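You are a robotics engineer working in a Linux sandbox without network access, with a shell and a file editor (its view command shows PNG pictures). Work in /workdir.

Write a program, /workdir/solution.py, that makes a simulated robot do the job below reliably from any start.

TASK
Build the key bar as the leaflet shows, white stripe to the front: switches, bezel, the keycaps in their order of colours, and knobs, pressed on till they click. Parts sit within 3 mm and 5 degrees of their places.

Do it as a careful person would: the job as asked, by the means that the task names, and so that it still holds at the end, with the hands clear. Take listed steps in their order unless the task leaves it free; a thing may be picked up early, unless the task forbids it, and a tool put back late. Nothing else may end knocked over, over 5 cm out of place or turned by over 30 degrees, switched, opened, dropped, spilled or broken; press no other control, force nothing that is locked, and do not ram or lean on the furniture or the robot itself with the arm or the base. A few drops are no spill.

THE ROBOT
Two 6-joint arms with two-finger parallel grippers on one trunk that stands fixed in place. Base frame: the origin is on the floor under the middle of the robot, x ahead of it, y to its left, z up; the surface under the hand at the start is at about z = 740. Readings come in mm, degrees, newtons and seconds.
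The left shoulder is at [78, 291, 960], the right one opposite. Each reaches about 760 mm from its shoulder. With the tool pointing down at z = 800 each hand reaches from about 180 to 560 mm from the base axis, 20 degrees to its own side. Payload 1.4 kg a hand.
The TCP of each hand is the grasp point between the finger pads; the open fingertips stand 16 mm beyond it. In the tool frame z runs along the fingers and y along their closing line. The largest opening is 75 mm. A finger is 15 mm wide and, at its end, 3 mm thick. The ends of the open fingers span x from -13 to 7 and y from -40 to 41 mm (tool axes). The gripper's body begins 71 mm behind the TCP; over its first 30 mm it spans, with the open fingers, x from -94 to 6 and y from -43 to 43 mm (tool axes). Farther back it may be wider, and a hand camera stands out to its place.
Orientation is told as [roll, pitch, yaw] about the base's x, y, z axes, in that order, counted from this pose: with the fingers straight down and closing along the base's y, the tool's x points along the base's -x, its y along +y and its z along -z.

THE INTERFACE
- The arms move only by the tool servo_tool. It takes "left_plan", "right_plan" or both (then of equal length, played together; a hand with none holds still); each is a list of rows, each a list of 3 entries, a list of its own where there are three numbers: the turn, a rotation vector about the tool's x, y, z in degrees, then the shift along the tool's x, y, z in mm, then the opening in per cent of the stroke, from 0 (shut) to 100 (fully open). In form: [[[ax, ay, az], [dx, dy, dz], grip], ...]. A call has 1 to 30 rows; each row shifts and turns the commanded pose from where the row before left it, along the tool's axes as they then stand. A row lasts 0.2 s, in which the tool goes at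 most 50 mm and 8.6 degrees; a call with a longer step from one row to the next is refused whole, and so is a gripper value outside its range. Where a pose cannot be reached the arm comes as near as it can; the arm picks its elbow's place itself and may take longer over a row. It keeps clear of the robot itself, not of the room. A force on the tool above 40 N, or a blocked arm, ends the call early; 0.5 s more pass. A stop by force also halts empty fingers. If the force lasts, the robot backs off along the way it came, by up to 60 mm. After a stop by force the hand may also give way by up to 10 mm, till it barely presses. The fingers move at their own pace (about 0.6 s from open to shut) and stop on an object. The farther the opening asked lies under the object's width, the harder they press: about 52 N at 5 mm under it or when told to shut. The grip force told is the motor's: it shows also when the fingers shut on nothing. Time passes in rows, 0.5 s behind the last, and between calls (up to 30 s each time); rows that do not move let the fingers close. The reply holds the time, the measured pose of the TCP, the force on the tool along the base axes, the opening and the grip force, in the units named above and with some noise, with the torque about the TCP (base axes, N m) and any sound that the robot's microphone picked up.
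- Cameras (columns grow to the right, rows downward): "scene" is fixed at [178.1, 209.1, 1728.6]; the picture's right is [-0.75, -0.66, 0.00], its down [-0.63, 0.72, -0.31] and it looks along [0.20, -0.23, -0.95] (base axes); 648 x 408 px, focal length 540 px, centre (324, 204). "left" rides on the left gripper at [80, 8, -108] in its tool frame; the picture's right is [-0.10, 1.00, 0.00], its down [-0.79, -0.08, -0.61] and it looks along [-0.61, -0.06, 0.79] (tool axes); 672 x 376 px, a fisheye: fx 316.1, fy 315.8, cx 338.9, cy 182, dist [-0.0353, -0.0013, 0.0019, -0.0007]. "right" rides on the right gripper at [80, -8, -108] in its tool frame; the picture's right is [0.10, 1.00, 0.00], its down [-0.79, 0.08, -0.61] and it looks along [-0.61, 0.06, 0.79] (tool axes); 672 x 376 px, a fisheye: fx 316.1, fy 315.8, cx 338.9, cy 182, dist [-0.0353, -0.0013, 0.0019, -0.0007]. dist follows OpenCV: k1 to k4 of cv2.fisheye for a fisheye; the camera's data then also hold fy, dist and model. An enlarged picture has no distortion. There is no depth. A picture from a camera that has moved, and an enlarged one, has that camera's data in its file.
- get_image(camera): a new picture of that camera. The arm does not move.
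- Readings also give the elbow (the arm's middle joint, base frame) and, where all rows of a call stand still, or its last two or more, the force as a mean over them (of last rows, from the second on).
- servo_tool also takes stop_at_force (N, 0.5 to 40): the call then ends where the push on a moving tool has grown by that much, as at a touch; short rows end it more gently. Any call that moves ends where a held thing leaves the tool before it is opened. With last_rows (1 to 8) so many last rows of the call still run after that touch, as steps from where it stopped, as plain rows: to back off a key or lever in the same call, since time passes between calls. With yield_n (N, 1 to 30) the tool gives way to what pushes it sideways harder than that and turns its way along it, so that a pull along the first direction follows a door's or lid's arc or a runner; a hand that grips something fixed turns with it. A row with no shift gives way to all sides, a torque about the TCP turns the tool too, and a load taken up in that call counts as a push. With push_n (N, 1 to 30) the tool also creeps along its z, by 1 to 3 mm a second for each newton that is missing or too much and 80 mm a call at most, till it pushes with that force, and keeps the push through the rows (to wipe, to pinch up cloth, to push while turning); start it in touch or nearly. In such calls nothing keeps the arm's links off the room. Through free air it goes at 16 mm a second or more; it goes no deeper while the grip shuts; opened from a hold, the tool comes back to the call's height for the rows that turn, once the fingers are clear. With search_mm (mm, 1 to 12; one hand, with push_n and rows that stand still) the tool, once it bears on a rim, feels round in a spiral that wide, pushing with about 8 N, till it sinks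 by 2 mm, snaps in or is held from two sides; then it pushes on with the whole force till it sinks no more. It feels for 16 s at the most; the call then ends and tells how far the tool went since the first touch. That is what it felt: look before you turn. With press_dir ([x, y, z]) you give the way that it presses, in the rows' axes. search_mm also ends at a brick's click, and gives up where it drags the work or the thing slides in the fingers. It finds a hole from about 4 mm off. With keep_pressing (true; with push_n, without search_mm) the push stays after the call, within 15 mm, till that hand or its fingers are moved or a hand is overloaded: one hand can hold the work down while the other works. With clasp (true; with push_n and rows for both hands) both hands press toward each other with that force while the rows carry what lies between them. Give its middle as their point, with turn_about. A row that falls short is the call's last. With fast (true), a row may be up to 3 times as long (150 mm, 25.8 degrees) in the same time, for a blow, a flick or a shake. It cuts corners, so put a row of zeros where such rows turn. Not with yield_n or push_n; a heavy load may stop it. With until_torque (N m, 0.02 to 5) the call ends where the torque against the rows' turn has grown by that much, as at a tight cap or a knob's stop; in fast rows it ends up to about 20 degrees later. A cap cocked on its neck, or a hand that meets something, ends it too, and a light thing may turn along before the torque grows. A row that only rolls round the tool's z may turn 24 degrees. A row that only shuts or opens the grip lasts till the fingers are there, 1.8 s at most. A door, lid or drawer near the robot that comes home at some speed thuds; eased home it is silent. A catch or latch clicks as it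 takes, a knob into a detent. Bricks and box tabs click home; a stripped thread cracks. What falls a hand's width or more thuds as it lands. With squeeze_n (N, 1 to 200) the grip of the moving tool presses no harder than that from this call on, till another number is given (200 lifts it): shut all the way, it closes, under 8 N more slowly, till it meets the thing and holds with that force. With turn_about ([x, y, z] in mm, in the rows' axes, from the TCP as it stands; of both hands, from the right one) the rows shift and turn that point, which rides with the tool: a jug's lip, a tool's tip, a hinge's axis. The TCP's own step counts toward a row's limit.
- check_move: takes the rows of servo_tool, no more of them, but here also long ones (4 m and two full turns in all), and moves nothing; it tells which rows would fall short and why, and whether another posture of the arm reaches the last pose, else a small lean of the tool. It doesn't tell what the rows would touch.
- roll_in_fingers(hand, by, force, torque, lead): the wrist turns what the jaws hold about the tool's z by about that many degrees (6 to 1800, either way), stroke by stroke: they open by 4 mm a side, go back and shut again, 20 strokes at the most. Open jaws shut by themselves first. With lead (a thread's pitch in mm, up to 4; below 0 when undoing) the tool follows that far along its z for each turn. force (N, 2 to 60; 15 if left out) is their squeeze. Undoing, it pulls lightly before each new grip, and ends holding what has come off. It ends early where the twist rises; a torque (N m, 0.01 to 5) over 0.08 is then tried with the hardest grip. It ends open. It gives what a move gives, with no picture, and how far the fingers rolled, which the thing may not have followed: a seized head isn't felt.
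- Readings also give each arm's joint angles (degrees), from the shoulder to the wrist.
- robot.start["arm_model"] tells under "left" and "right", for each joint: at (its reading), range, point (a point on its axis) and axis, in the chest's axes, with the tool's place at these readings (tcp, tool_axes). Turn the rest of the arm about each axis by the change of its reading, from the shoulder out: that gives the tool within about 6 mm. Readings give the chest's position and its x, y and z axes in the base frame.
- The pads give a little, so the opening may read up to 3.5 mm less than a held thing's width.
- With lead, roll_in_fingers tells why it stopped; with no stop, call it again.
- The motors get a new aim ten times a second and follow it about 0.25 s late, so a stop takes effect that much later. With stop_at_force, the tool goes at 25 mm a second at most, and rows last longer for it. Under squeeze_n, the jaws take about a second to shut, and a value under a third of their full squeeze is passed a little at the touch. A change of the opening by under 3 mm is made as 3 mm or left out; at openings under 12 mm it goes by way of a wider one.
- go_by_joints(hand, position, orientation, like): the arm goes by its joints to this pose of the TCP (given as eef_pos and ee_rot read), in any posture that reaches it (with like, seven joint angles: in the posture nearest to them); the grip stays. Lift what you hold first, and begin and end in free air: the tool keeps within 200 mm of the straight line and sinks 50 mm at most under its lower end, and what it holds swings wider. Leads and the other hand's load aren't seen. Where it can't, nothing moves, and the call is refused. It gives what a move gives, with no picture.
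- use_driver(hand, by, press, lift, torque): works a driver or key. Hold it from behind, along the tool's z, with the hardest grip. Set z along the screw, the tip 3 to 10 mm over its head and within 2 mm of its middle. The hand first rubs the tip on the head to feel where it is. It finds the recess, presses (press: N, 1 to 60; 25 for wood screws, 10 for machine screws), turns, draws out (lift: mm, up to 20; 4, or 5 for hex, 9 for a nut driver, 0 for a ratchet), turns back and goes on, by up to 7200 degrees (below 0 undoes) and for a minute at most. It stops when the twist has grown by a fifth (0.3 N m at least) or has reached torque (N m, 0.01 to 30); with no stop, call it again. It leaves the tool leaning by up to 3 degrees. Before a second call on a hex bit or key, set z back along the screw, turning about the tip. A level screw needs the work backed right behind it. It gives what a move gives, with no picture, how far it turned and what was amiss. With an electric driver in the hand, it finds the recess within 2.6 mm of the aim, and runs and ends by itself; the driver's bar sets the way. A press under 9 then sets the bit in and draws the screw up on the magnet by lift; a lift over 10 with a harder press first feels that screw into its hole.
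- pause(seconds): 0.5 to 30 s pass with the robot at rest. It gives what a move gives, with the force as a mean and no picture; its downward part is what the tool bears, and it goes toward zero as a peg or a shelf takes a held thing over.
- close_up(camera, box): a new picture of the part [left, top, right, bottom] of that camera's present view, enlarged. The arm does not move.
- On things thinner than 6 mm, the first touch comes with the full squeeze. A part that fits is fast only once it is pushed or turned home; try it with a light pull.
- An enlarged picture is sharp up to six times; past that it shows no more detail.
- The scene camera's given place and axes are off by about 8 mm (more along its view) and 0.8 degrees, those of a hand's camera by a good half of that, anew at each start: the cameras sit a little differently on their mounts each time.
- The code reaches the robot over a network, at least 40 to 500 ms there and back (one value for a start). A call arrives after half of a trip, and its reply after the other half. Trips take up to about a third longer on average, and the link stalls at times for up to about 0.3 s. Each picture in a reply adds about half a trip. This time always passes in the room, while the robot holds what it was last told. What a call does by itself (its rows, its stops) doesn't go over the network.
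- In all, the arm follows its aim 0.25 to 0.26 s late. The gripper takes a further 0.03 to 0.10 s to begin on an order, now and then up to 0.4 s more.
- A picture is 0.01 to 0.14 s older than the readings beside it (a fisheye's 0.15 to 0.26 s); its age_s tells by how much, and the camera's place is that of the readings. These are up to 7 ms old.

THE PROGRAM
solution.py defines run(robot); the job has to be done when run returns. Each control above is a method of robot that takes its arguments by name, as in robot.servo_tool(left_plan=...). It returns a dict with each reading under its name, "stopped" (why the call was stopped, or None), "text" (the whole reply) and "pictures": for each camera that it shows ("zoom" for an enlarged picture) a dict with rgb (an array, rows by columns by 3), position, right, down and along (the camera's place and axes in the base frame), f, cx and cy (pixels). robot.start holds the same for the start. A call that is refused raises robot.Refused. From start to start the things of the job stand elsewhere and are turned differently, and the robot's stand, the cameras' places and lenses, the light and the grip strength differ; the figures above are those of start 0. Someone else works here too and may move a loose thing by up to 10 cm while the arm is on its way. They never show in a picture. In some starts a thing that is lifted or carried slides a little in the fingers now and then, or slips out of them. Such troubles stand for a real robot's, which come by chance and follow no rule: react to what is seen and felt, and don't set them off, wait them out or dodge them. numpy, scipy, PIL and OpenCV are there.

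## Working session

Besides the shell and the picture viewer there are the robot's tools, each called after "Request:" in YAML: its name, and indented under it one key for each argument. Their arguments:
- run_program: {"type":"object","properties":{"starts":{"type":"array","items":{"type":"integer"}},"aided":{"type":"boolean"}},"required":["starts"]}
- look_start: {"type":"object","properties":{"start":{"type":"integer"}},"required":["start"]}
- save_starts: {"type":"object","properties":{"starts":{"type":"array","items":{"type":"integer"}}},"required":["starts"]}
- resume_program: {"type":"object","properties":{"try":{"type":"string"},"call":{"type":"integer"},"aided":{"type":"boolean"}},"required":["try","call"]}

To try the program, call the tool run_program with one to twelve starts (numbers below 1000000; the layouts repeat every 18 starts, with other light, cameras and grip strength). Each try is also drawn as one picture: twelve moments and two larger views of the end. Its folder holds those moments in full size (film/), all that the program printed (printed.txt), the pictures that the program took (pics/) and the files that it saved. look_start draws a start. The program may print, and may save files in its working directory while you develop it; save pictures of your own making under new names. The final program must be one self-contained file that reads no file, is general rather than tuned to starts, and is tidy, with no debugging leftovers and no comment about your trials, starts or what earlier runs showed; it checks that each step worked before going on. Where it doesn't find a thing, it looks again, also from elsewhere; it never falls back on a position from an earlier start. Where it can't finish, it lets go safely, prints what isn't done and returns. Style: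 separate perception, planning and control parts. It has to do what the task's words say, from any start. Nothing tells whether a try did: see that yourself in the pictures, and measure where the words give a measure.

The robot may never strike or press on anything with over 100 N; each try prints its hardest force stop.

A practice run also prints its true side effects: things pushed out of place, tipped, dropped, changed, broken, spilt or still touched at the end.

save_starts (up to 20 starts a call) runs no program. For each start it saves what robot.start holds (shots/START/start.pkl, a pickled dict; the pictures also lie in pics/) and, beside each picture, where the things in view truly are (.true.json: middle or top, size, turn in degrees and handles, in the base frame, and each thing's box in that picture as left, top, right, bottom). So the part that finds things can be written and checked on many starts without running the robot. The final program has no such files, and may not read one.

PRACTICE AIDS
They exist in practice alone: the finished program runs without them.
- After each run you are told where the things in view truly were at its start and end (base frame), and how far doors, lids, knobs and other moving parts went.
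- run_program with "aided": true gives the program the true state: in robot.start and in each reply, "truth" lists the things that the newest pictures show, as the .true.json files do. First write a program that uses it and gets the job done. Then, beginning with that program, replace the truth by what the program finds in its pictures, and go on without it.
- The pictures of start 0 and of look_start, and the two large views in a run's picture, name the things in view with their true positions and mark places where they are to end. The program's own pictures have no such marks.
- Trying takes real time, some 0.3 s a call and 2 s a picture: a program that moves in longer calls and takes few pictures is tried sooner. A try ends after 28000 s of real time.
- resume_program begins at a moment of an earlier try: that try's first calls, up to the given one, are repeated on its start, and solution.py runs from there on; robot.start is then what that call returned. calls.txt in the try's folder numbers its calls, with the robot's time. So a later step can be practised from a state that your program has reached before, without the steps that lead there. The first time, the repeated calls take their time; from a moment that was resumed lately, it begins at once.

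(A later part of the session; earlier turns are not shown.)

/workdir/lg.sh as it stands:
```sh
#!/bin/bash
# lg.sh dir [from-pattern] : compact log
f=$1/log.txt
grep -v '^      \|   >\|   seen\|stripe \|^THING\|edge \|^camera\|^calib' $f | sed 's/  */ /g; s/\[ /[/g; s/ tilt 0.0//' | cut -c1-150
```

Request:
run_program:
  starts: [21,24,7,9,28,12,13,14,15,16,17,23]

```text
start 21: the program ran to its end; ended at 745 s after 571 calls; force stops 0; side effects: none; picture: runs/037_start21/film.png
truly, at the start (base frame, mm): key bar case middle [579.0, 9.0, 758.0], turned -147.0 degrees; wooden bezel middle [620.0, 215.0, 756.0], turned -88.0 degrees; key switch middle [412.0, 290.0, 755.0], turned -70.0 degrees; key switch middle [425.0, 256.0, 755.0], turned -70.0 degrees; key switch middle [437.0, 222.0, 755.0], turned -70.0 degrees; key switch middle [448.0, 303.0, 755.0], turned -70.0 degrees; key switch middle [461.0, 269.0, 755.0], turned -70.0 degrees; key switch middle [473.0, 235.0, 755.0], turned -70.0 degrees; red keycap middle [453.0, -50.0, 746.0], turned -113.0 degrees; orange keycap middle [360.0, -144.0, 746.0], turned 99.0 degrees; yellow keycap middle [522.0, -123.0, 746.0], turned -103.0 degrees; green keycap middle [467.0, -165.0, 746.0], turned -65.0 degrees; blue keycap middle [531.0, -161.0, 746.0], turned -63.0 degrees; white keycap middle [352.0, -240.0, 746.0], turned -77.0 degrees; black volume knob middle [646.0, -114.0, 748.0], turned -109.0 degrees; black volume knob middle [587.0, -165.0, 748.0], turned 76.0 degrees
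truly, at the end (base frame, mm): key bar case middle [357.0, 6.0, 758.0], turned -91.0 degrees; wooden bezel middle [357.0, 7.0, 763.0], turned -90.0 degrees; key switch middle [357.0, -3.0, 763.0], turned -90.0 degrees; key switch middle [358.0, 54.0, 763.0], turned -91.0 degrees; key switch middle [357.0, 35.0, 763.0], turned -91.0 degrees; key switch middle [356.0, -41.0, 763.0], turned -91.0 degrees; key switch middle [357.0, -22.0, 763.0], turned -90.0 degrees; key switch middle [357.0, 16.0, 763.0], turned -90.0 degrees; red keycap middle [358.0, 54.0, 773.0], turned 90.0 degrees; orange keycap middle [357.0, 35.0, 773.0], turned -180.0 degrees; yellow keycap middle [357.0, 16.0, 773.0], turned -90.0 degrees; green keycap middle [357.0, -3.0, 773.0], turned 91.0 degrees; blue keycap middle [357.0, -22.0, 773.0], turned -90.0 degrees; white keycap middle [356.0, -41.0, 773.0], turned 89.0 degrees; black volume knob middle [356.0, -74.0, 775.0], turned 56.0 degrees; black volume knob middle [358.0, 86.0, 775.0], turned 95.0 degrees
Setback: the case cannot be taken as planned.
The key bar is built.

start 24: the program ran to its end; ended at 871 s after 582 calls; force stops 0; side effects: none; picture: runs/037_start24/film.png
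truly, at the start (base frame, mm): key bar case middle [588.0, -38.0, 758.0], turned -7.0 degrees; wooden bezel middle [647.0, 121.0, 756.0], turned -70.0 degrees; key switch middle [517.0, 239.0, 755.0], turned -123.0 degrees; key switch middle [498.0, 209.0, 755.0], turned -123.0 degrees; key switch middle [478.0, 179.0, 755.0], turned -123.0 degrees; key switch middle [549.0, 218.0, 755.0], turned -123.0 degrees; key switch middle [530.0, 188.0, 755.0], turned -123.0 degrees; key switch middle [510.0, 158.0, 755.0], turned -123.0 degrees; red keycap middle [559.0, -124.0, 746.0], turned 49.0 degrees; orange keycap middle [405.0, -143.0, 746.0], turned -87.0 degrees; yellow keycap middle [420.0, -73.0, 746.0], turned 74.0 degrees; green keycap middle [545.0, -209.0, 746.0], turned -82.0 degrees; blue keycap middle [486.0, -177.0, 746.0], turned -88.0 degrees; white keycap middle [541.0, -164.0, 746.0], turned -99.0 degrees; black volume knob middle [681.0, -110.0, 748.0], turned -109.0 degrees; black volume knob middle [669.0, -156.0, 748.0], turned -103.0 degrees
truly, at the end (base frame, mm): key bar case middle [385.0, 7.0, 758.0], turned -91.0 degrees; wooden bezel middle [385.0, 8.0, 763.0], turned -91.0 degrees; key switch middle [385.0, 17.0, 763.0], turned 90.0 degrees; key switch middle [385.0, 36.0, 763.0], turned 90.0 degrees; key switch middle [385.0, 55.0, 763.0], turned 180.0 degrees; key switch middle [384.0, -40.0, 763.0], turned 89.0 degrees; key switch middle [385.0, -21.0, 763.0], turned 90.0 degrees; key switch middle [385.0, -2.0, 763.0], turned 89.0 degrees; red keycap middle [385.0, 55.0, 773.0], turned 90.0 degrees; orange keycap middle [385.0, 36.0, 773.0], turned -1.0 degrees; yellow keycap middle [385.0, 17.0, 773.0], turned -90.0 degrees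; green keycap middle [385.0, -2.0, 773.0], turned 89.0 degrees; blue keycap middle [385.0, -21.0, 773.0], turned 0.0 degrees; white keycap middle [384.0, -40.0, 773.0], turned -90.0 degrees; black volume knob middle [384.0, -73.0, 775.0], turned -106.0 degrees; black volume knob middle [386.0, 87.0, 775.0], turned -16.0 degrees
Setback: the knob cannot be taken as planned.
The key bar is built.

start 7: the program did not end by itself; ended at 211 s after 188 calls; force stops 0; side effects: none; picture: runs/037_start7/film.png
truly, at the start (base frame, mm): key bar case middle [323.0, 235.0, 758.0], turned -91.0 degrees; wooden bezel middle [555.0, 299.0, 756.0], turned -96.0 degrees; key switch middle [423.0, 344.0, 755.0], turned -100.0 degrees; key switch middle [417.0, 308.0, 755.0], turned -100.0 degrees; key switch middle [396.0, 242.0, 748.0], turned -3.0 degrees; key switch middle [460.0, 338.0, 755.0], turned -100.0 degrees; key switch middle [454.0, 302.0, 755.0], turned -100.0 degrees; key switch middle [448.0, 267.0, 755.0], turned -100.0 degrees; red keycap middle [481.0, 34.0, 746.0], turned -82.0 degrees; orange keycap middle [561.0, -36.0, 746.0], turned -82.0 degrees; yellow keycap middle [512.0, -46.0, 746.0], turned -65.0 degrees; green keycap middle [529.0, 20.0, 746.0], turned -125.0 degrees; blue keycap middle [314.0, 38.0, 746.0], turned 27.0 degrees; white keycap middle [442.0, -157.0, 746.0], turned -108.0 degrees; black volume knob middle [418.0, 37.0, 748.0], turned -74.0 degrees; black volume knob middle [640.0, -91.0, 748.0], turned -103.0 degrees
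truly, at the end (base frame, mm): key bar case middle [323.0, 235.0, 758.0], turned -91.0 degrees; wooden bezel middle [555.0, 299.0, 756.0], turned -96.0 degrees; key switch middle [423.0, 344.0, 755.0], turned -100.0 degrees; key switch middle [417.0, 308.0, 755.0], turned -100.0 degrees; key switch middle [396.0, 242.0, 748.0], turned -3.0 degrees; key switch middle [460.0, 338.0, 755.0], turned -100.0 degrees; key switch middle [454.0, 302.0, 755.0], turned -100.0 degrees; key switch middle [448.0, 267.0, 755.0], turned -100.0 degrees; red keycap middle [481.0, 34.0, 746.0], turned -82.0 degrees; orange keycap middle [561.0, -36.0, 746.0], turned -82.0 degrees; yellow keycap middle [512.0, -46.0, 746.0], turned -65.0 degrees; green keycap middle [529.0, 20.0, 746.0], turned -125.0 degrees; blue keycap middle [314.0, 38.0, 746.0], turned 27.0 degrees; white keycap middle [442.0, -157.0, 746.0], turned -108.0 degrees; black volume knob middle [418.0, 37.0, 748.0], turned -74.0 degrees; black volume knob middle [640.0, -91.0, 748.0], turned -103.0 degrees
Setback: the case and its stripe were not found.

start 9: the program ran to its end; ended at 864 s after 590 calls; force stops 0; side effects: none; picture: runs/037_start9/film.png
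truly, at the start (base frame, mm): key bar case middle [688.0, -256.0, 758.0], turned 92.0 degrees; wooden bezel middle [737.0, 25.0, 756.0], turned -96.0 degrees; key switch middle [496.0, 60.0, 755.0], turned -82.0 degrees; key switch middle [501.0, 24.0, 755.0], turned -82.0 degrees; key switch middle [473.0, -6.0, 748.0], turned 79.0 degrees; key switch middle [533.0, 65.0, 755.0], turned -82.0 degrees; key switch middle [538.0, 30.0, 755.0], turned -82.0 degrees; key switch middle [543.0, -6.0, 755.0], turned -82.0 degrees; red keycap middle [379.0, -248.0, 746.0], turned -87.0 degrees; orange keycap middle [445.0, -280.0, 746.0], turned -118.0 degrees; yellow keycap middle [482.0, -112.0, 746.0], turned -80.0 degrees; green keycap middle [519.0, -204.0, 746.0], turned 99.0 degrees; blue keycap middle [415.0, -88.0, 746.0], turned -75.0 degrees; white keycap middle [453.0, -217.0, 746.0], turned -67.0 degrees; black volume knob middle [582.0, -230.0, 748.0], turned -125.0 degrees; black volume knob middle [582.0, -294.0, 748.0], turned -63.0 degrees
truly, at the end (base frame, mm): key bar case middle [410.0, -90.0, 758.0], turned -90.0 degrees; wooden bezel middle [737.0, 25.0, 756.0], turned -96.0 degrees; key switch middle [410.0, -42.0, 763.0], turned -90.0 degrees; key switch middle [410.0, -61.0, 763.0], turned -90.0 degrees; key switch middle [473.0, -6.0, 748.0], turned 79.0 degrees; key switch middle [410.0, -118.0, 763.0], turned 90.0 degrees; key switch middle [410.0, -80.0, 763.0], turned -90.0 degrees; key switch middle [410.0, -99.0, 763.0], turned 90.0 degrees; red keycap middle [379.0, -248.0, 746.0], turned -87.0 degrees; orange keycap middle [445.0, -280.0, 746.0], turned -118.0 degrees; yellow keycap middle [482.0, -112.0, 746.0], turned -80.0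 degrees; green keycap middle [519.0, -204.0, 746.0], turned 99.0 degrees; blue keycap middle [535.0, -151.0, 746.0], turned -165.0 degrees; white keycap middle [453.0, -217.0, 746.0], turned -67.0 degrees; black volume knob middle [582.0, -230.0, 748.0], turned -125.0 degrees; black volume knob middle [582.0, -294.0, 748.0], turned -63.0 degrees
Setback: the switch cannot be taken as planned.
Setback: no way was found to move the switch.
Setback: the switch cannot be taken as planned.
Setback: the switch is not where it was.
Setback: no way was found to move the switch.
Setback: no way was found to move the switch.
Setback: no way was found to move the switch.
Not done: switch, bezel, red keycap, orange keycap, yellow keycap, green keycap, blue keycap, white keycap, knob, knob

start 28: the program ran to its end; ended at 1052 s after 741 calls; force stops 0; side effects: none; picture: runs/037_start28/film.png
truly, at the start (base frame, mm): key bar case middle [475.0, 155.0, 758.0], turned 159.0 degrees; wooden bezel middle [660.0, 362.0, 756.0], turned -96.0 degrees; key switch middle [548.0, 429.0, 755.0], turned -125.0 degrees; key switch middle [528.0, 400.0, 755.0], turned -125.0 degrees; key switch middle [507.0, 370.0, 755.0], turned -125.0 degrees; key switch middle [579.0, 408.0, 755.0], turned -125.0 degrees; key switch middle [559.0, 378.0, 755.0], turned -125.0 degrees; key switch middle [539.0, 348.0, 755.0], turned -125.0 degrees; red keycap middle [505.0, 33.0, 746.0], turned -69.0 degrees; orange keycap middle [586.0, -48.0, 746.0], turned -127.0 degrees; yellow keycap middle [409.0, 53.0, 746.0], turned -73.0 degrees; green keycap middle [528.0, -42.0, 746.0], turned -87.0 degrees; blue keycap middle [465.0, -28.0, 746.0], turned -72.0 degrees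; white keycap middle [382.0, -3.0, 746.0], turned 97.0 degrees; black volume knob middle [631.0, 13.0, 748.0], turned -83.0 degrees; black volume knob middle [640.0, -80.0, 748.0], turned -113.0 degrees
truly, at the end (base frame, mm): key bar case middle [400.0, 205.0, 758.0], turned -90.0 degrees; wooden bezel middle [400.0, 204.0, 763.0], turned -90.0 degrees; red keycap middle [400.0, 252.0, 773.0], turned 179.0 degrees; orange keycap middle [400.0, 233.0, 773.0], turned -89.0 degrees; yellow keycap middle [400.0, 214.0, 773.0], turned -179.0 degrees; green keycap middle [401.0, 195.0, 773.0], turned 0.0 degrees; blue keycap middle [401.0, 176.0, 773.0], turned 0.0 degrees; white keycap middle [401.0, 157.0, 773.0], turned 91.0 degrees; black volume knob middle [400.0, 285.0, 775.0], turned -153.0 degrees; black volume knob middle [401.0, 125.0, 775.0], turned 153.0 degrees; hard disk middle [526.0, -486.0, 804.0], turned -90.0 degrees; black knurled nut middle [526.0, -552.0, 876.0], turned -90.0 degrees; red scrap tray middle [526.0, -337.0, 755.0], turned -90.0 degrees; blue hold-down bar middle [526.0, -552.0, 861.0], turned -90.0 degrees; hard disk middle [526.0, -524.0, 804.0], turned -90.0 degrees; switch holder middle [540.0, 390.0, 746.0], turned -125.0 degrees
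Setback: the knob cannot be taken as planned.
Setback: the white keycap is not on its seat.
Setback: the white keycap is not on its seat.
The key bar is built.

start 12: the program ran to its end; ended at 1294 s after 932 calls; force stops 0; side effects: none; picture: runs/037_start12/film.png
truly, at the start (base frame, mm): key bar case middle [499.0, -40.0, 758.0], turned 49.0 degrees; wooden bezel middle [675.0, 41.0, 756.0], turned -95.0 degrees; key switch middle [450.0, 158.0, 755.0], turned -74.0 degrees; key switch middle [459.0, 123.0, 755.0], turned -74.0 degrees; key switch middle [469.0, 89.0, 755.0], turned -74.0 degrees; key switch middle [486.0, 168.0, 755.0], turned -74.0 degrees; key switch middle [496.0, 134.0, 755.0], turned -74.0 degrees; key switch middle [506.0, 99.0, 755.0], turned -74.0 degrees; red keycap middle [464.0, -170.0, 746.0], turned 127.0 degrees; orange keycap middle [630.0, -210.0, 746.0], turned 120.0 degrees; yellow keycap middle [627.0, -261.0, 746.0], turned -102.0 degrees; green keycap middle [616.0, -319.0, 746.0], turned -92.0 degrees; blue keycap middle [537.0, -280.0, 746.0], turned -108.0 degrees; white keycap middle [496.0, -292.0, 746.0], turned -52.0 degrees; black volume knob middle [586.0, -257.0, 748.0], turned -84.0 degrees; black volume knob middle [507.0, -180.0, 748.0], turned -88.0 degrees
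truly, at the end (base frame, mm): key bar case middle [395.0, 4.0, 758.0], turned -90.0 degrees; wooden bezel middle [394.0, 4.0, 763.0], turned -90.0 degrees; key switch middle [394.0, 52.0, 763.0], turned -90.0 degrees; key switch middle [395.0, 33.0, 763.0], turned -90.0 degrees; key switch middle [395.0, -5.0, 763.0], turned -91.0 degrees; key switch middle [395.0, 14.0, 763.0], turned -90.0 degrees; key switch middle [395.0, -24.0, 763.0], turned -90.0 degrees; key switch middle [395.0, -44.0, 763.0], turned 90.0 degrees; red keycap middle [397.0, 39.0, 776.0], turned 153.0 degrees; orange keycap middle [630.0, -210.0, 746.0], turned 120.0 degrees; yellow keycap middle [627.0, -261.0, 746.0], turned -102.0 degrees; green keycap middle [616.0, -319.0, 746.0], turned -92.0 degrees; blue keycap middle [537.0, -280.0, 746.0], turned -108.0 degrees; white keycap middle [496.0, -292.0, 746.0], turned -52.0 degrees; black volume knob middle [586.0, -257.0, 748.0], turned -84.0 degrees; black volume knob middle [507.0, -180.0, 748.0], turned -88.0 degrees
Setback: the switch did not go on.
Setback: the bezel is not where it was.
Setback: the fingers did not come round the bezel.
Setback: the fingers did not come round the bezel.
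Setback: the red keycap is not on its seat.
Setback: the next red keycap was not found.
Setback: the next red keycap was not found.
Setback: the next red keycap was not found.
Not done: red keycap, orange keycap, yellow keycap, green keycap, blue keycap, white keycap, knob, knob

start 13: the program ran to its end; ended at 1109 s after 791 calls; force stops 0; side effects: none; picture: runs/037_start13/film.png
truly, at the start (base frame, mm): key bar case middle [451.0, 96.0, 758.0], turned -96.0 degrees; wooden bezel middle [610.0, 143.0, 756.0], turned -68.0 degrees; key switch middle [393.0, 313.0, 755.0], turned -81.0 degrees; key switch middle [398.0, 278.0, 755.0], turned -81.0 degrees; key switch middle [414.0, 211.0, 748.0], turned -92.0 degrees; key switch middle [430.0, 319.0, 755.0], turned -81.0 degrees; key switch middle [436.0, 284.0, 755.0], turned -81.0 degrees; key switch middle [442.0, 248.0, 755.0], turned -81.0 degrees; red keycap middle [523.0, -81.0, 746.0], turned -116.0 degrees; orange keycap middle [562.0, -158.0, 746.0], turned 120.0 degrees; yellow keycap middle [459.0, -60.0, 746.0], turned -80.0 degrees; green keycap middle [464.0, -132.0, 746.0], turned -87.0 degrees; blue keycap middle [349.0, -4.0, 746.0], turned -84.0 degrees; white keycap middle [518.0, -183.0, 746.0], turned -88.0 degrees; black volume knob middle [569.0, -66.0, 748.0], turned -118.0 degrees; black volume knob middle [656.0, -74.0, 748.0], turned -82.0 degrees
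truly, at the end (base frame, mm): key bar case middle [354.0, 8.0, 758.0], turned -90.0 degrees; wooden bezel middle [354.0, 8.0, 763.0], turned -90.0 degrees; key switch middle [354.0, -1.0, 763.0], turned -89.0 degrees; key switch middle [354.0, 37.0, 763.0], turned -90.0 degrees; key switch middle [355.0, -39.0, 763.0], turned -180.0 degrees; key switch middle [354.0, -20.0, 763.0], turned -90.0 degrees; key switch middle [354.0, 56.0, 763.0], turned -89.0 degrees; key switch middle [354.0, 18.0, 763.0], turned -90.0 degrees; red keycap middle [354.0, 56.0, 773.0], turned 2.0 degrees; orange keycap middle [354.0, 37.0, 773.0], turned 90.0 degrees; yellow keycap middle [361.0, 16.0, 775.0], turned -86.0 degrees; green keycap middle [464.0, -132.0, 746.0], turned -87.0 degrees; blue keycap middle [363.0, -157.0, 746.0], turned -150.0 degrees; white keycap middle [518.0, -183.0, 746.0], turned -88.0 degrees; black volume knob middle [569.0, -66.0, 748.0], turned -118.0 degrees; black volume knob middle [656.0, -74.0, 748.0], turned -82.0 degrees
Setback: the switch is not where it was.
Setback: the yellow keycap is not on its seat.
Setback: the next yellow keycap was not found.
Setback: the next yellow keycap was not found.
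Setback: the next yellow keycap was not found.
Not done: yellow keycap, green keycap, blue keycap, white keycap, knob, knob

start 14: the program ran to its end; ended at 703 s after 535 calls; force stops 0; side effects: none; picture: runs/037_start14/film.png
truly, at the start (base frame, mm): key bar case middle [416.0, 41.0, 758.0], turned 83.0 degrees; wooden bezel middle [547.0, 247.0, 756.0], turned -77.0 degrees; key switch middle [306.0, 181.0, 755.0], turned -101.0 degrees; key switch middle [300.0, 146.0, 755.0], turned -101.0 degrees; key switch middle [293.0, 111.0, 755.0], turned -101.0 degrees; key switch middle [344.0, 174.0, 755.0], turned -101.0 degrees; key switch middle [337.0, 139.0, 755.0], turned -101.0 degrees; key switch middle [330.0, 104.0, 755.0], turned -101.0 degrees; red keycap middle [493.0, -238.0, 746.0], turned -67.0 degrees; orange keycap middle [522.0, -127.0, 746.0], turned 160.0 degrees; yellow keycap middle [447.0, -104.0, 746.0], turned -96.0 degrees; green keycap middle [352.0, -68.0, 746.0], turned -58.0 degrees; blue keycap middle [495.0, -10.0, 746.0], turned -43.0 degrees; white keycap middle [305.0, -89.0, 746.0], turned -70.0 degrees; black volume knob middle [594.0, -36.0, 748.0], turned 101.0 degrees; black volume knob middle [509.0, -199.0, 748.0], turned -88.0 degrees
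truly, at the end (base frame, mm): key bar case middle [363.0, -52.0, 758.0], turned -90.0 degrees; wooden bezel middle [363.0, -52.0, 763.0], turned 90.0 degrees; key switch middle [363.0, -43.0, 763.0], turned -90.0 degrees; key switch middle [363.0, -62.0, 763.0], turned -179.0 degrees; key switch middle [363.0, -5.0, 763.0], turned -90.0 degrees; key switch middle [363.0, -81.0, 763.0], turned -180.0 degrees; key switch middle [363.0, -100.0, 763.0], turned -180.0 degrees; key switch middle [363.0, -24.0, 763.0], turned -91.0 degrees; red keycap middle [363.0, -5.0, 773.0], turned 90.0 degrees; orange keycap middle [363.0, -24.0, 773.0], turned -90.0 degrees; yellow keycap middle [363.0, -43.0, 773.0], turned 0.0 degrees; green keycap middle [363.0, -62.0, 773.0], turned 0.0 degrees; blue keycap middle [363.0, -81.0, 773.0], turned -90.0 degrees; white keycap middle [363.0, -100.0, 773.0], turned -89.0 degrees; black volume knob middle [363.0, -132.0, 775.0], turned 147.0 degrees; black volume knob middle [363.0, 28.0, 775.0], turned 80.0 degrees
The key bar is built.

start 15: the program ran to its end; ended at 480 s after 368 calls; force stops 0; side effects: none; picture: runs/037_start15/film.png
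truly, at the start (base frame, mm): key bar case middle [525.0, -119.0, 758.0], turned -90.0 degrees; wooden bezel middle [523.0, 247.0, 756.0], turned -78.0 degrees; key switch middle [375.0, 319.0, 755.0], turned -102.0 degrees; key switch middle [368.0, 284.0, 755.0], turned -102.0 degrees; key switch middle [360.0, 249.0, 755.0], turned -102.0 degrees; key switch middle [412.0, 311.0, 755.0], turned -102.0 degrees; key switch middle [405.0, 276.0, 755.0], turned -102.0 degrees; key switch middle [397.0, 241.0, 755.0], turned -102.0 degrees; red keycap middle [274.0, -110.0, 746.0], turned -72.0 degrees; orange keycap middle [331.0, -177.0, 746.0], turned -81.0 degrees; yellow keycap middle [274.0, -27.0, 746.0], turned -95.0 degrees; green keycap middle [365.0, -43.0, 746.0], turned -63.0 degrees; blue keycap middle [382.0, -163.0, 746.0], turned -89.0 degrees; white keycap middle [441.0, -266.0, 746.0], turned -93.0 degrees; black volume knob middle [448.0, -73.0, 748.0], turned -69.0 degrees; black volume knob middle [450.0, -162.0, 748.0], turned 144.0 degrees
truly, at the end (base frame, mm): key bar case middle [474.0, -74.0, 767.0], turned -86.0 degrees; wooden bezel middle [523.0, 247.0, 756.0], turned -78.0 degrees; key switch middle [375.0, 319.0, 755.0], turned -102.0 degrees; key switch middle [368.0, 284.0, 755.0], turned -102.0 degrees; key switch middle [360.0, 249.0, 755.0], turned -102.0 degrees; key switch middle [412.0, 311.0, 755.0], turned -102.0 degrees; key switch middle [405.0, 276.0, 755.0], turned -102.0 degrees; key switch middle [397.0, 241.0, 755.0], turned -102.0 degrees; red keycap middle [274.0, -110.0, 746.0], turned -72.0 degrees; orange keycap middle [331.0, -177.0, 746.0], turned -81.0 degrees; yellow keycap middle [274.0, -27.0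, 746.0], turned -95.0 degrees; green keycap middle [270.0, -178.0, 746.0], turned -90.0 degrees; blue keycap middle [382.0, -163.0, 746.0], turned -89.0 degrees; white keycap middle [441.0, -266.0, 746.0], turned -93.0 degrees; black volume knob middle [447.0, -72.0, 749.0], turned -75.0 degrees; black volume knob middle [449.0, -162.0, 748.0], turned 143.0 degrees
Setback: the green keycap is not where it was.
Setback: the right arm stopped in row 6 (right hand): the held thing left the tool; the commanded pose is now the measured one.
Setback: the case and its stripe were not found.
Setback: the case and its stripe were not found.
Not done: switch, switch, switch, switch, switch, switch, bezel, red keycap, orange keycap, yellow keycap, green keycap, blue keycap, white keycap, knob, knob

start 16: the program ran to its end; ended at 1188 s after 826 calls; force stops 0; side effects: none; picture: runs/037_start16/film.png
truly, at the start (base frame, mm): key bar case middle [520.0, 15.0, 758.0], turned 96.0 degrees; wooden bezel middle [619.0, 191.0, 756.0], turned -93.0 degrees; key switch middle [436.0, 258.0, 755.0], turned -108.0 degrees; key switch middle [425.0, 224.0, 755.0], turned -108.0 degrees; key switch middle [414.0, 190.0, 755.0], turned -108.0 degrees; key switch middle [472.0, 246.0, 755.0], turned -108.0 degrees; key switch middle [461.0, 212.0, 755.0], turned -108.0 degrees; key switch middle [450.0, 178.0, 755.0], turned -108.0 degrees; red keycap middle [449.0, -123.0, 746.0], turned -110.0 degrees; orange keycap middle [671.0, -150.0, 746.0], turned 89.0 degrees; yellow keycap middle [642.0, -86.0, 746.0], turned -69.0 degrees; green keycap middle [601.0, -135.0, 746.0], turned -68.0 degrees; blue keycap middle [505.0, -191.0, 746.0], turned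 -116.0 degrees; white keycap middle [418.0, -230.0, 746.0], turned -70.0 degrees; black volume knob middle [719.0, -149.0, 748.0], turned -110.0 degrees; black volume knob middle [591.0, -225.0, 748.0], turned -108.0 degrees
truly, at the end (base frame, mm): key bar case middle [406.0, 29.0, 758.0], turned -91.0 degrees; wooden bezel middle [406.0, 29.0, 763.0], turned -91.0 degrees; key switch middle [406.0, 77.0, 763.0], turned -90.0 degrees; key switch middle [405.0, -19.0, 763.0], turned -90.0 degrees; red keycap middle [406.0, 77.0, 773.0], turned -1.0 degrees; orange keycap middle [406.0, 58.0, 773.0], turned 89.0 degrees; yellow keycap middle [406.0, 39.0, 773.0], turned -1.0 degrees; green keycap middle [406.0, 20.0, 773.0], turned -1.0 degrees; blue keycap middle [405.0, 0.0, 773.0], turned -90.0 degrees; white keycap middle [405.0, -19.0, 773.0], turned 89.0 degrees; black volume knob middle [405.0, -51.0, 775.0], turned -122.0 degrees; black volume knob middle [407.0, 109.0, 775.0], turned -22.0 degrees; black thumb nut middle [436.0, 445.0, 747.0], turned -90.0 degrees; black thumb nut middle [436.0, 495.0, 747.0], turned -90.0 degrees; switch holder middle [440.0, 219.0, 746.0], turned -108.0 degrees; brass fill screw middle [516.0, 448.0, 757.0], turned -90.0 degrees
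Setback: the orange keycap does not sit in the fingers as it should.
Setback: the knob did not go on.
Setback: the knob is not where it was.
Setback: the knob cannot be taken as planned.
The key bar is built.

start 17: the program ran to its end; ended at 714 s after 526 calls; force stops 0; side effects: none; picture: runs/037_start17/film.png
truly, at the start (base frame, mm): key bar case middle [512.0, 50.0, 758.0], turned -162.0 degrees; wooden bezel middle [537.0, 264.0, 756.0], turned -99.0 degrees; key switch middle [394.0, 283.0, 755.0], turned -119.0 degrees; key switch middle [377.0, 251.0, 755.0], turned -119.0 degrees; key switch middle [359.0, 220.0, 755.0], turned -119.0 degrees; key switch middle [428.0, 264.0, 755.0], turned -119.0 degrees; key switch middle [410.0, 233.0, 755.0], turned -119.0 degrees; key switch middle [393.0, 201.0, 755.0], turned -119.0 degrees; red keycap middle [326.0, -9.0, 746.0], turned -92.0 degrees; orange keycap middle [471.0, -199.0, 746.0], turned -111.0 degrees; yellow keycap middle [418.0, -69.0, 746.0], turned -75.0 degrees; green keycap middle [496.0, -86.0, 746.0], turned 77.0 degrees; blue keycap middle [318.0, 53.0, 746.0], turned -95.0 degrees; white keycap middle [427.0, -107.0, 746.0], turned -81.0 degrees; black volume knob middle [510.0, -36.0, 748.0], turned -174.0 degrees; black volume knob middle [492.0, -139.0, 748.0], turned 106.0 degrees
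truly, at the end (base frame, mm): key bar case middle [316.0, -23.0, 758.0], turned -90.0 degrees; wooden bezel middle [316.0, -22.0, 763.0], turned -90.0 degrees; key switch middle [316.0, -13.0, 763.0], turned 179.0 degrees; key switch middle [316.0, 25.0, 763.0], turned 180.0 degrees; key switch middle [316.0, 6.0, 763.0], turned 180.0 degrees; key switch middle [316.0, -71.0, 763.0], turned -179.0 degrees; key switch middle [316.0, -32.0, 763.0], turned -180.0 degrees; key switch middle [316.0, -52.0, 763.0], turned -179.0 degrees; red keycap middle [316.0, 25.0, 773.0], turned -90.0 degrees; orange keycap middle [316.0, 6.0, 773.0], turned -90.0 degrees; yellow keycap middle [316.0, -13.0, 773.0], turned 0.0 degrees; green keycap middle [316.0, -32.0, 773.0], turned 91.0 degrees; blue keycap middle [316.0, -52.0, 773.0], turned -90.0 degrees; white keycap middle [316.0, -71.0, 773.0], turned 0.0 degrees; black volume knob middle [316.0, -103.0, 775.0], turned -9.0 degrees; black volume knob middle [316.0, 57.0, 775.0], turned -88.0 degrees
The key bar is built.

start 23: the program ran to its end; ended at 1173 s after 768 calls; force stops 0; side effects: none; picture: runs/037_start23/film.png
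truly, at the start (base frame, mm): key bar case middle [525.0, 18.0, 758.0], turned -107.0 degrees; wooden bezel middle [660.0, 197.0, 756.0], turned -97.0 degrees; key switch middle [479.0, 253.0, 755.0], turned -91.0 degrees; key switch middle [478.0, 217.0, 755.0], turned -91.0 degrees; key switch middle [477.0, 181.0, 755.0], turned -91.0 degrees; key switch middle [517.0, 253.0, 755.0], turned -91.0 degrees; key switch middle [516.0, 217.0, 755.0], turned -91.0 degrees; key switch middle [512.0, 150.0, 748.0], turned 67.0 degrees; red keycap middle [374.0, -76.0, 746.0], turned -100.0 degrees; orange keycap middle [588.0, -198.0, 746.0], turned -96.0 degrees; yellow keycap middle [389.0, -27.0, 746.0], turned -65.0 degrees; green keycap middle [396.0, -136.0, 746.0], turned -65.0 degrees; blue keycap middle [494.0, -128.0, 746.0], turned -116.0 degrees; white keycap middle [530.0, -223.0, 746.0], turned -134.0 degrees; black volume knob middle [637.0, -67.0, 748.0], turned -94.0 degrees; black volume knob middle [576.0, -246.0, 748.0], turned -66.0 degrees
truly, at the end (base frame, mm): key bar case middle [405.0, 29.0, 758.0], turned -89.0 degrees; wooden bezel middle [405.0, 29.0, 763.0], turned -89.0 degrees; key switch middle [404.0, 58.0, 763.0], turned -88.0 degrees; key switch middle [405.0, 20.0, 763.0], turned -89.0 degrees; key switch middle [404.0, 77.0, 763.0], turned -89.0 degrees; key switch middle [404.0, 39.0, 763.0], turned 91.0 degrees; key switch middle [405.0, 0.0, 763.0], turned -89.0 degrees; key switch middle [406.0, -19.0, 763.0], turned -179.0 degrees; red keycap middle [404.0, 77.0, 773.0], turned -179.0 degrees; orange keycap middle [404.0, 58.0, 773.0], turned 3.0 degrees; yellow keycap middle [404.0, 39.0, 773.0], turned -179.0 degrees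; green keycap middle [405.0, 20.0, 773.0], turned 91.0 degrees; blue keycap middle [405.0, 0.0, 773.0], turned 1.0 degrees; white keycap middle [406.0, -19.0, 773.0], turned 2.0 degrees; black volume knob middle [406.0, -51.0, 775.0], turned -27.0 degrees; black volume knob middle [403.0, 109.0, 775.0], turned 127.0 degrees
Setback: the switch is not where it was.
Setback: the switch is not where it was.
Setback: the switch is not where it was.
The key bar is built.
```

```bash
cd /workdir && ls && wc -l src/*.py && ls runs | tail -30
```

```text
__pycache__
build.py
cmp.py
dev.py
devhooks.py
ed.py
expA.py
exp_pick.py
fit0.py
kin.py
lg.sh
lib.py
lib_ctx3.py
models0.py
mont.py
only_survey.py
p1.py
p2.py
p3.py
pics
plan_test.py
runs
shots
solution.py
src
src_ctx3
src_ctx5
st.py
st0.pkl
st1.pkl
st2.pkl
st3.pkl
st4.pkl
st5.pkl
st6.pkl
start0
state.pkl
sysid.pkl
t1.py
t10.py
t11.py
t12.py
t13.py
t14.py
t15.py
t16.py
t17.py
t18.py
t19.py
t2.py
t20.py
t21.py
t22.py
t23.py
t24.py
t25.py
t26.py
t3.py
t4.py
t5.py
t6.py
t7.py
t8.py
t9.py
view
   144 src/a_geometry.py
   219 src/b_kit.py
   231 src/c_vision.py
   140 src/d_topview.py
   238 src/e_things.py
   174 src/f_kinematics.py
   281 src/g_planner.py
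   206 src/h_hand.py
   453 src/i_job.py
  2086 total
027_start0
028_start0
029_start0
030_start0
031_start0
032_start5
033_start5
033_start9
034_start1
035_start19
035_start5
035_start9
036_start10
036_start11
036_start2
036_start3
036_start6
036_start8
037_start12
037_start13
037_start14
037_start15
037_start16
037_start17
037_start21
037_start23
037_start24
037_start28
037_start7
037_start9
```

```bash
cd /workdir && tail -30 runs/037_start7/printed.txt; echo ----; ./lg.sh runs/037_start7 | head -80
```

```text
Setback: the case and its stripe were not found.
----
```

```bash
cd /workdir && ls runs/037_start7 runs/037_start7/pics | head -60; tail -20 runs/037_start7/calls.txt; cat lg.sh; wc runs/037_start7/*.txt
```

```text
runs/037_start7:
001_view.jpg
001_view.pkl
002_seen.jpg
003_seen.jpg
004_seen.jpg
005_seen.jpg
006_seen.jpg
006_seen.pkl
007_seen.jpg
007_seen.pkl
008_seen.jpg
009_seen.jpg
009_seen.pkl
010_seen.jpg
011_seen.jpg
012_seen.jpg
013_seen.jpg
014_seen.jpg
015_view.jpg
015_view.pkl
016_seen.jpg
017_seen.jpg
018_seen.jpg
019_seen.jpg
019_seen.pkl
020_seen.jpg
021_seen.jpg
022_seen.jpg
023_seen.jpg
024_seen.jpg
025_seen.jpg
026_seen.jpg
027_seen.jpg
028_view.jpg
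028_view.pkl
029_seen.jpg
030_seen.jpg
031_seen.jpg
032_seen.jpg
033_seen.jpg
034_view.jpg
034_view.pkl
035_seen.jpg
036_seen.jpg
037_seen.jpg
038_seen.jpg
039_seen.jpg
040_view.jpg
040_view.pkl
041_seen.jpg
042_view.jpg
042_view.pkl
043_seen.jpg
044_seen.jpg
045_seen.jpg
046_view.jpg
046_view.pkl
047_seen.jpg
048_seen.jpg
169 185.6 s close_up
170 188.9 s servo_tool
171 189.0 s get_image
172 190.9 s servo_tool
173 191.0 s get_image
174 193.6 s servo_tool
175 196.2 s servo_tool
176 196.3 s get_image
177 196.8 s close_up
178 197.4 s close_up
179 201.2 s servo_tool
180 201.3 s get_image
181 201.8 s close_up
182 205.4 s servo_tool
183 205.5 s get_image
184 207.9 s servo_tool
185 208.0 s get_image
186 210.0 s servo_tool
187 210.0 s get_image
188 210.5 s close_up
#!/bin/bash
# lg.sh dir [from-pattern] : compact log
f=$1/log.txt
grep -v '^      \|   >\|   seen\|stripe \|^THING\|edge \|^camera\|^calib' $f | sed 's/  */ /g; s/\[ /[/g; s/ tilt 0.0//' | cut -c1-150
  188   752  3869 runs/037_start7/calls.txt
  386  2884 15852 runs/037_start7/log.txt
    1     9    49 runs/037_start7/printed.txt
  575  3645 19770 total
```

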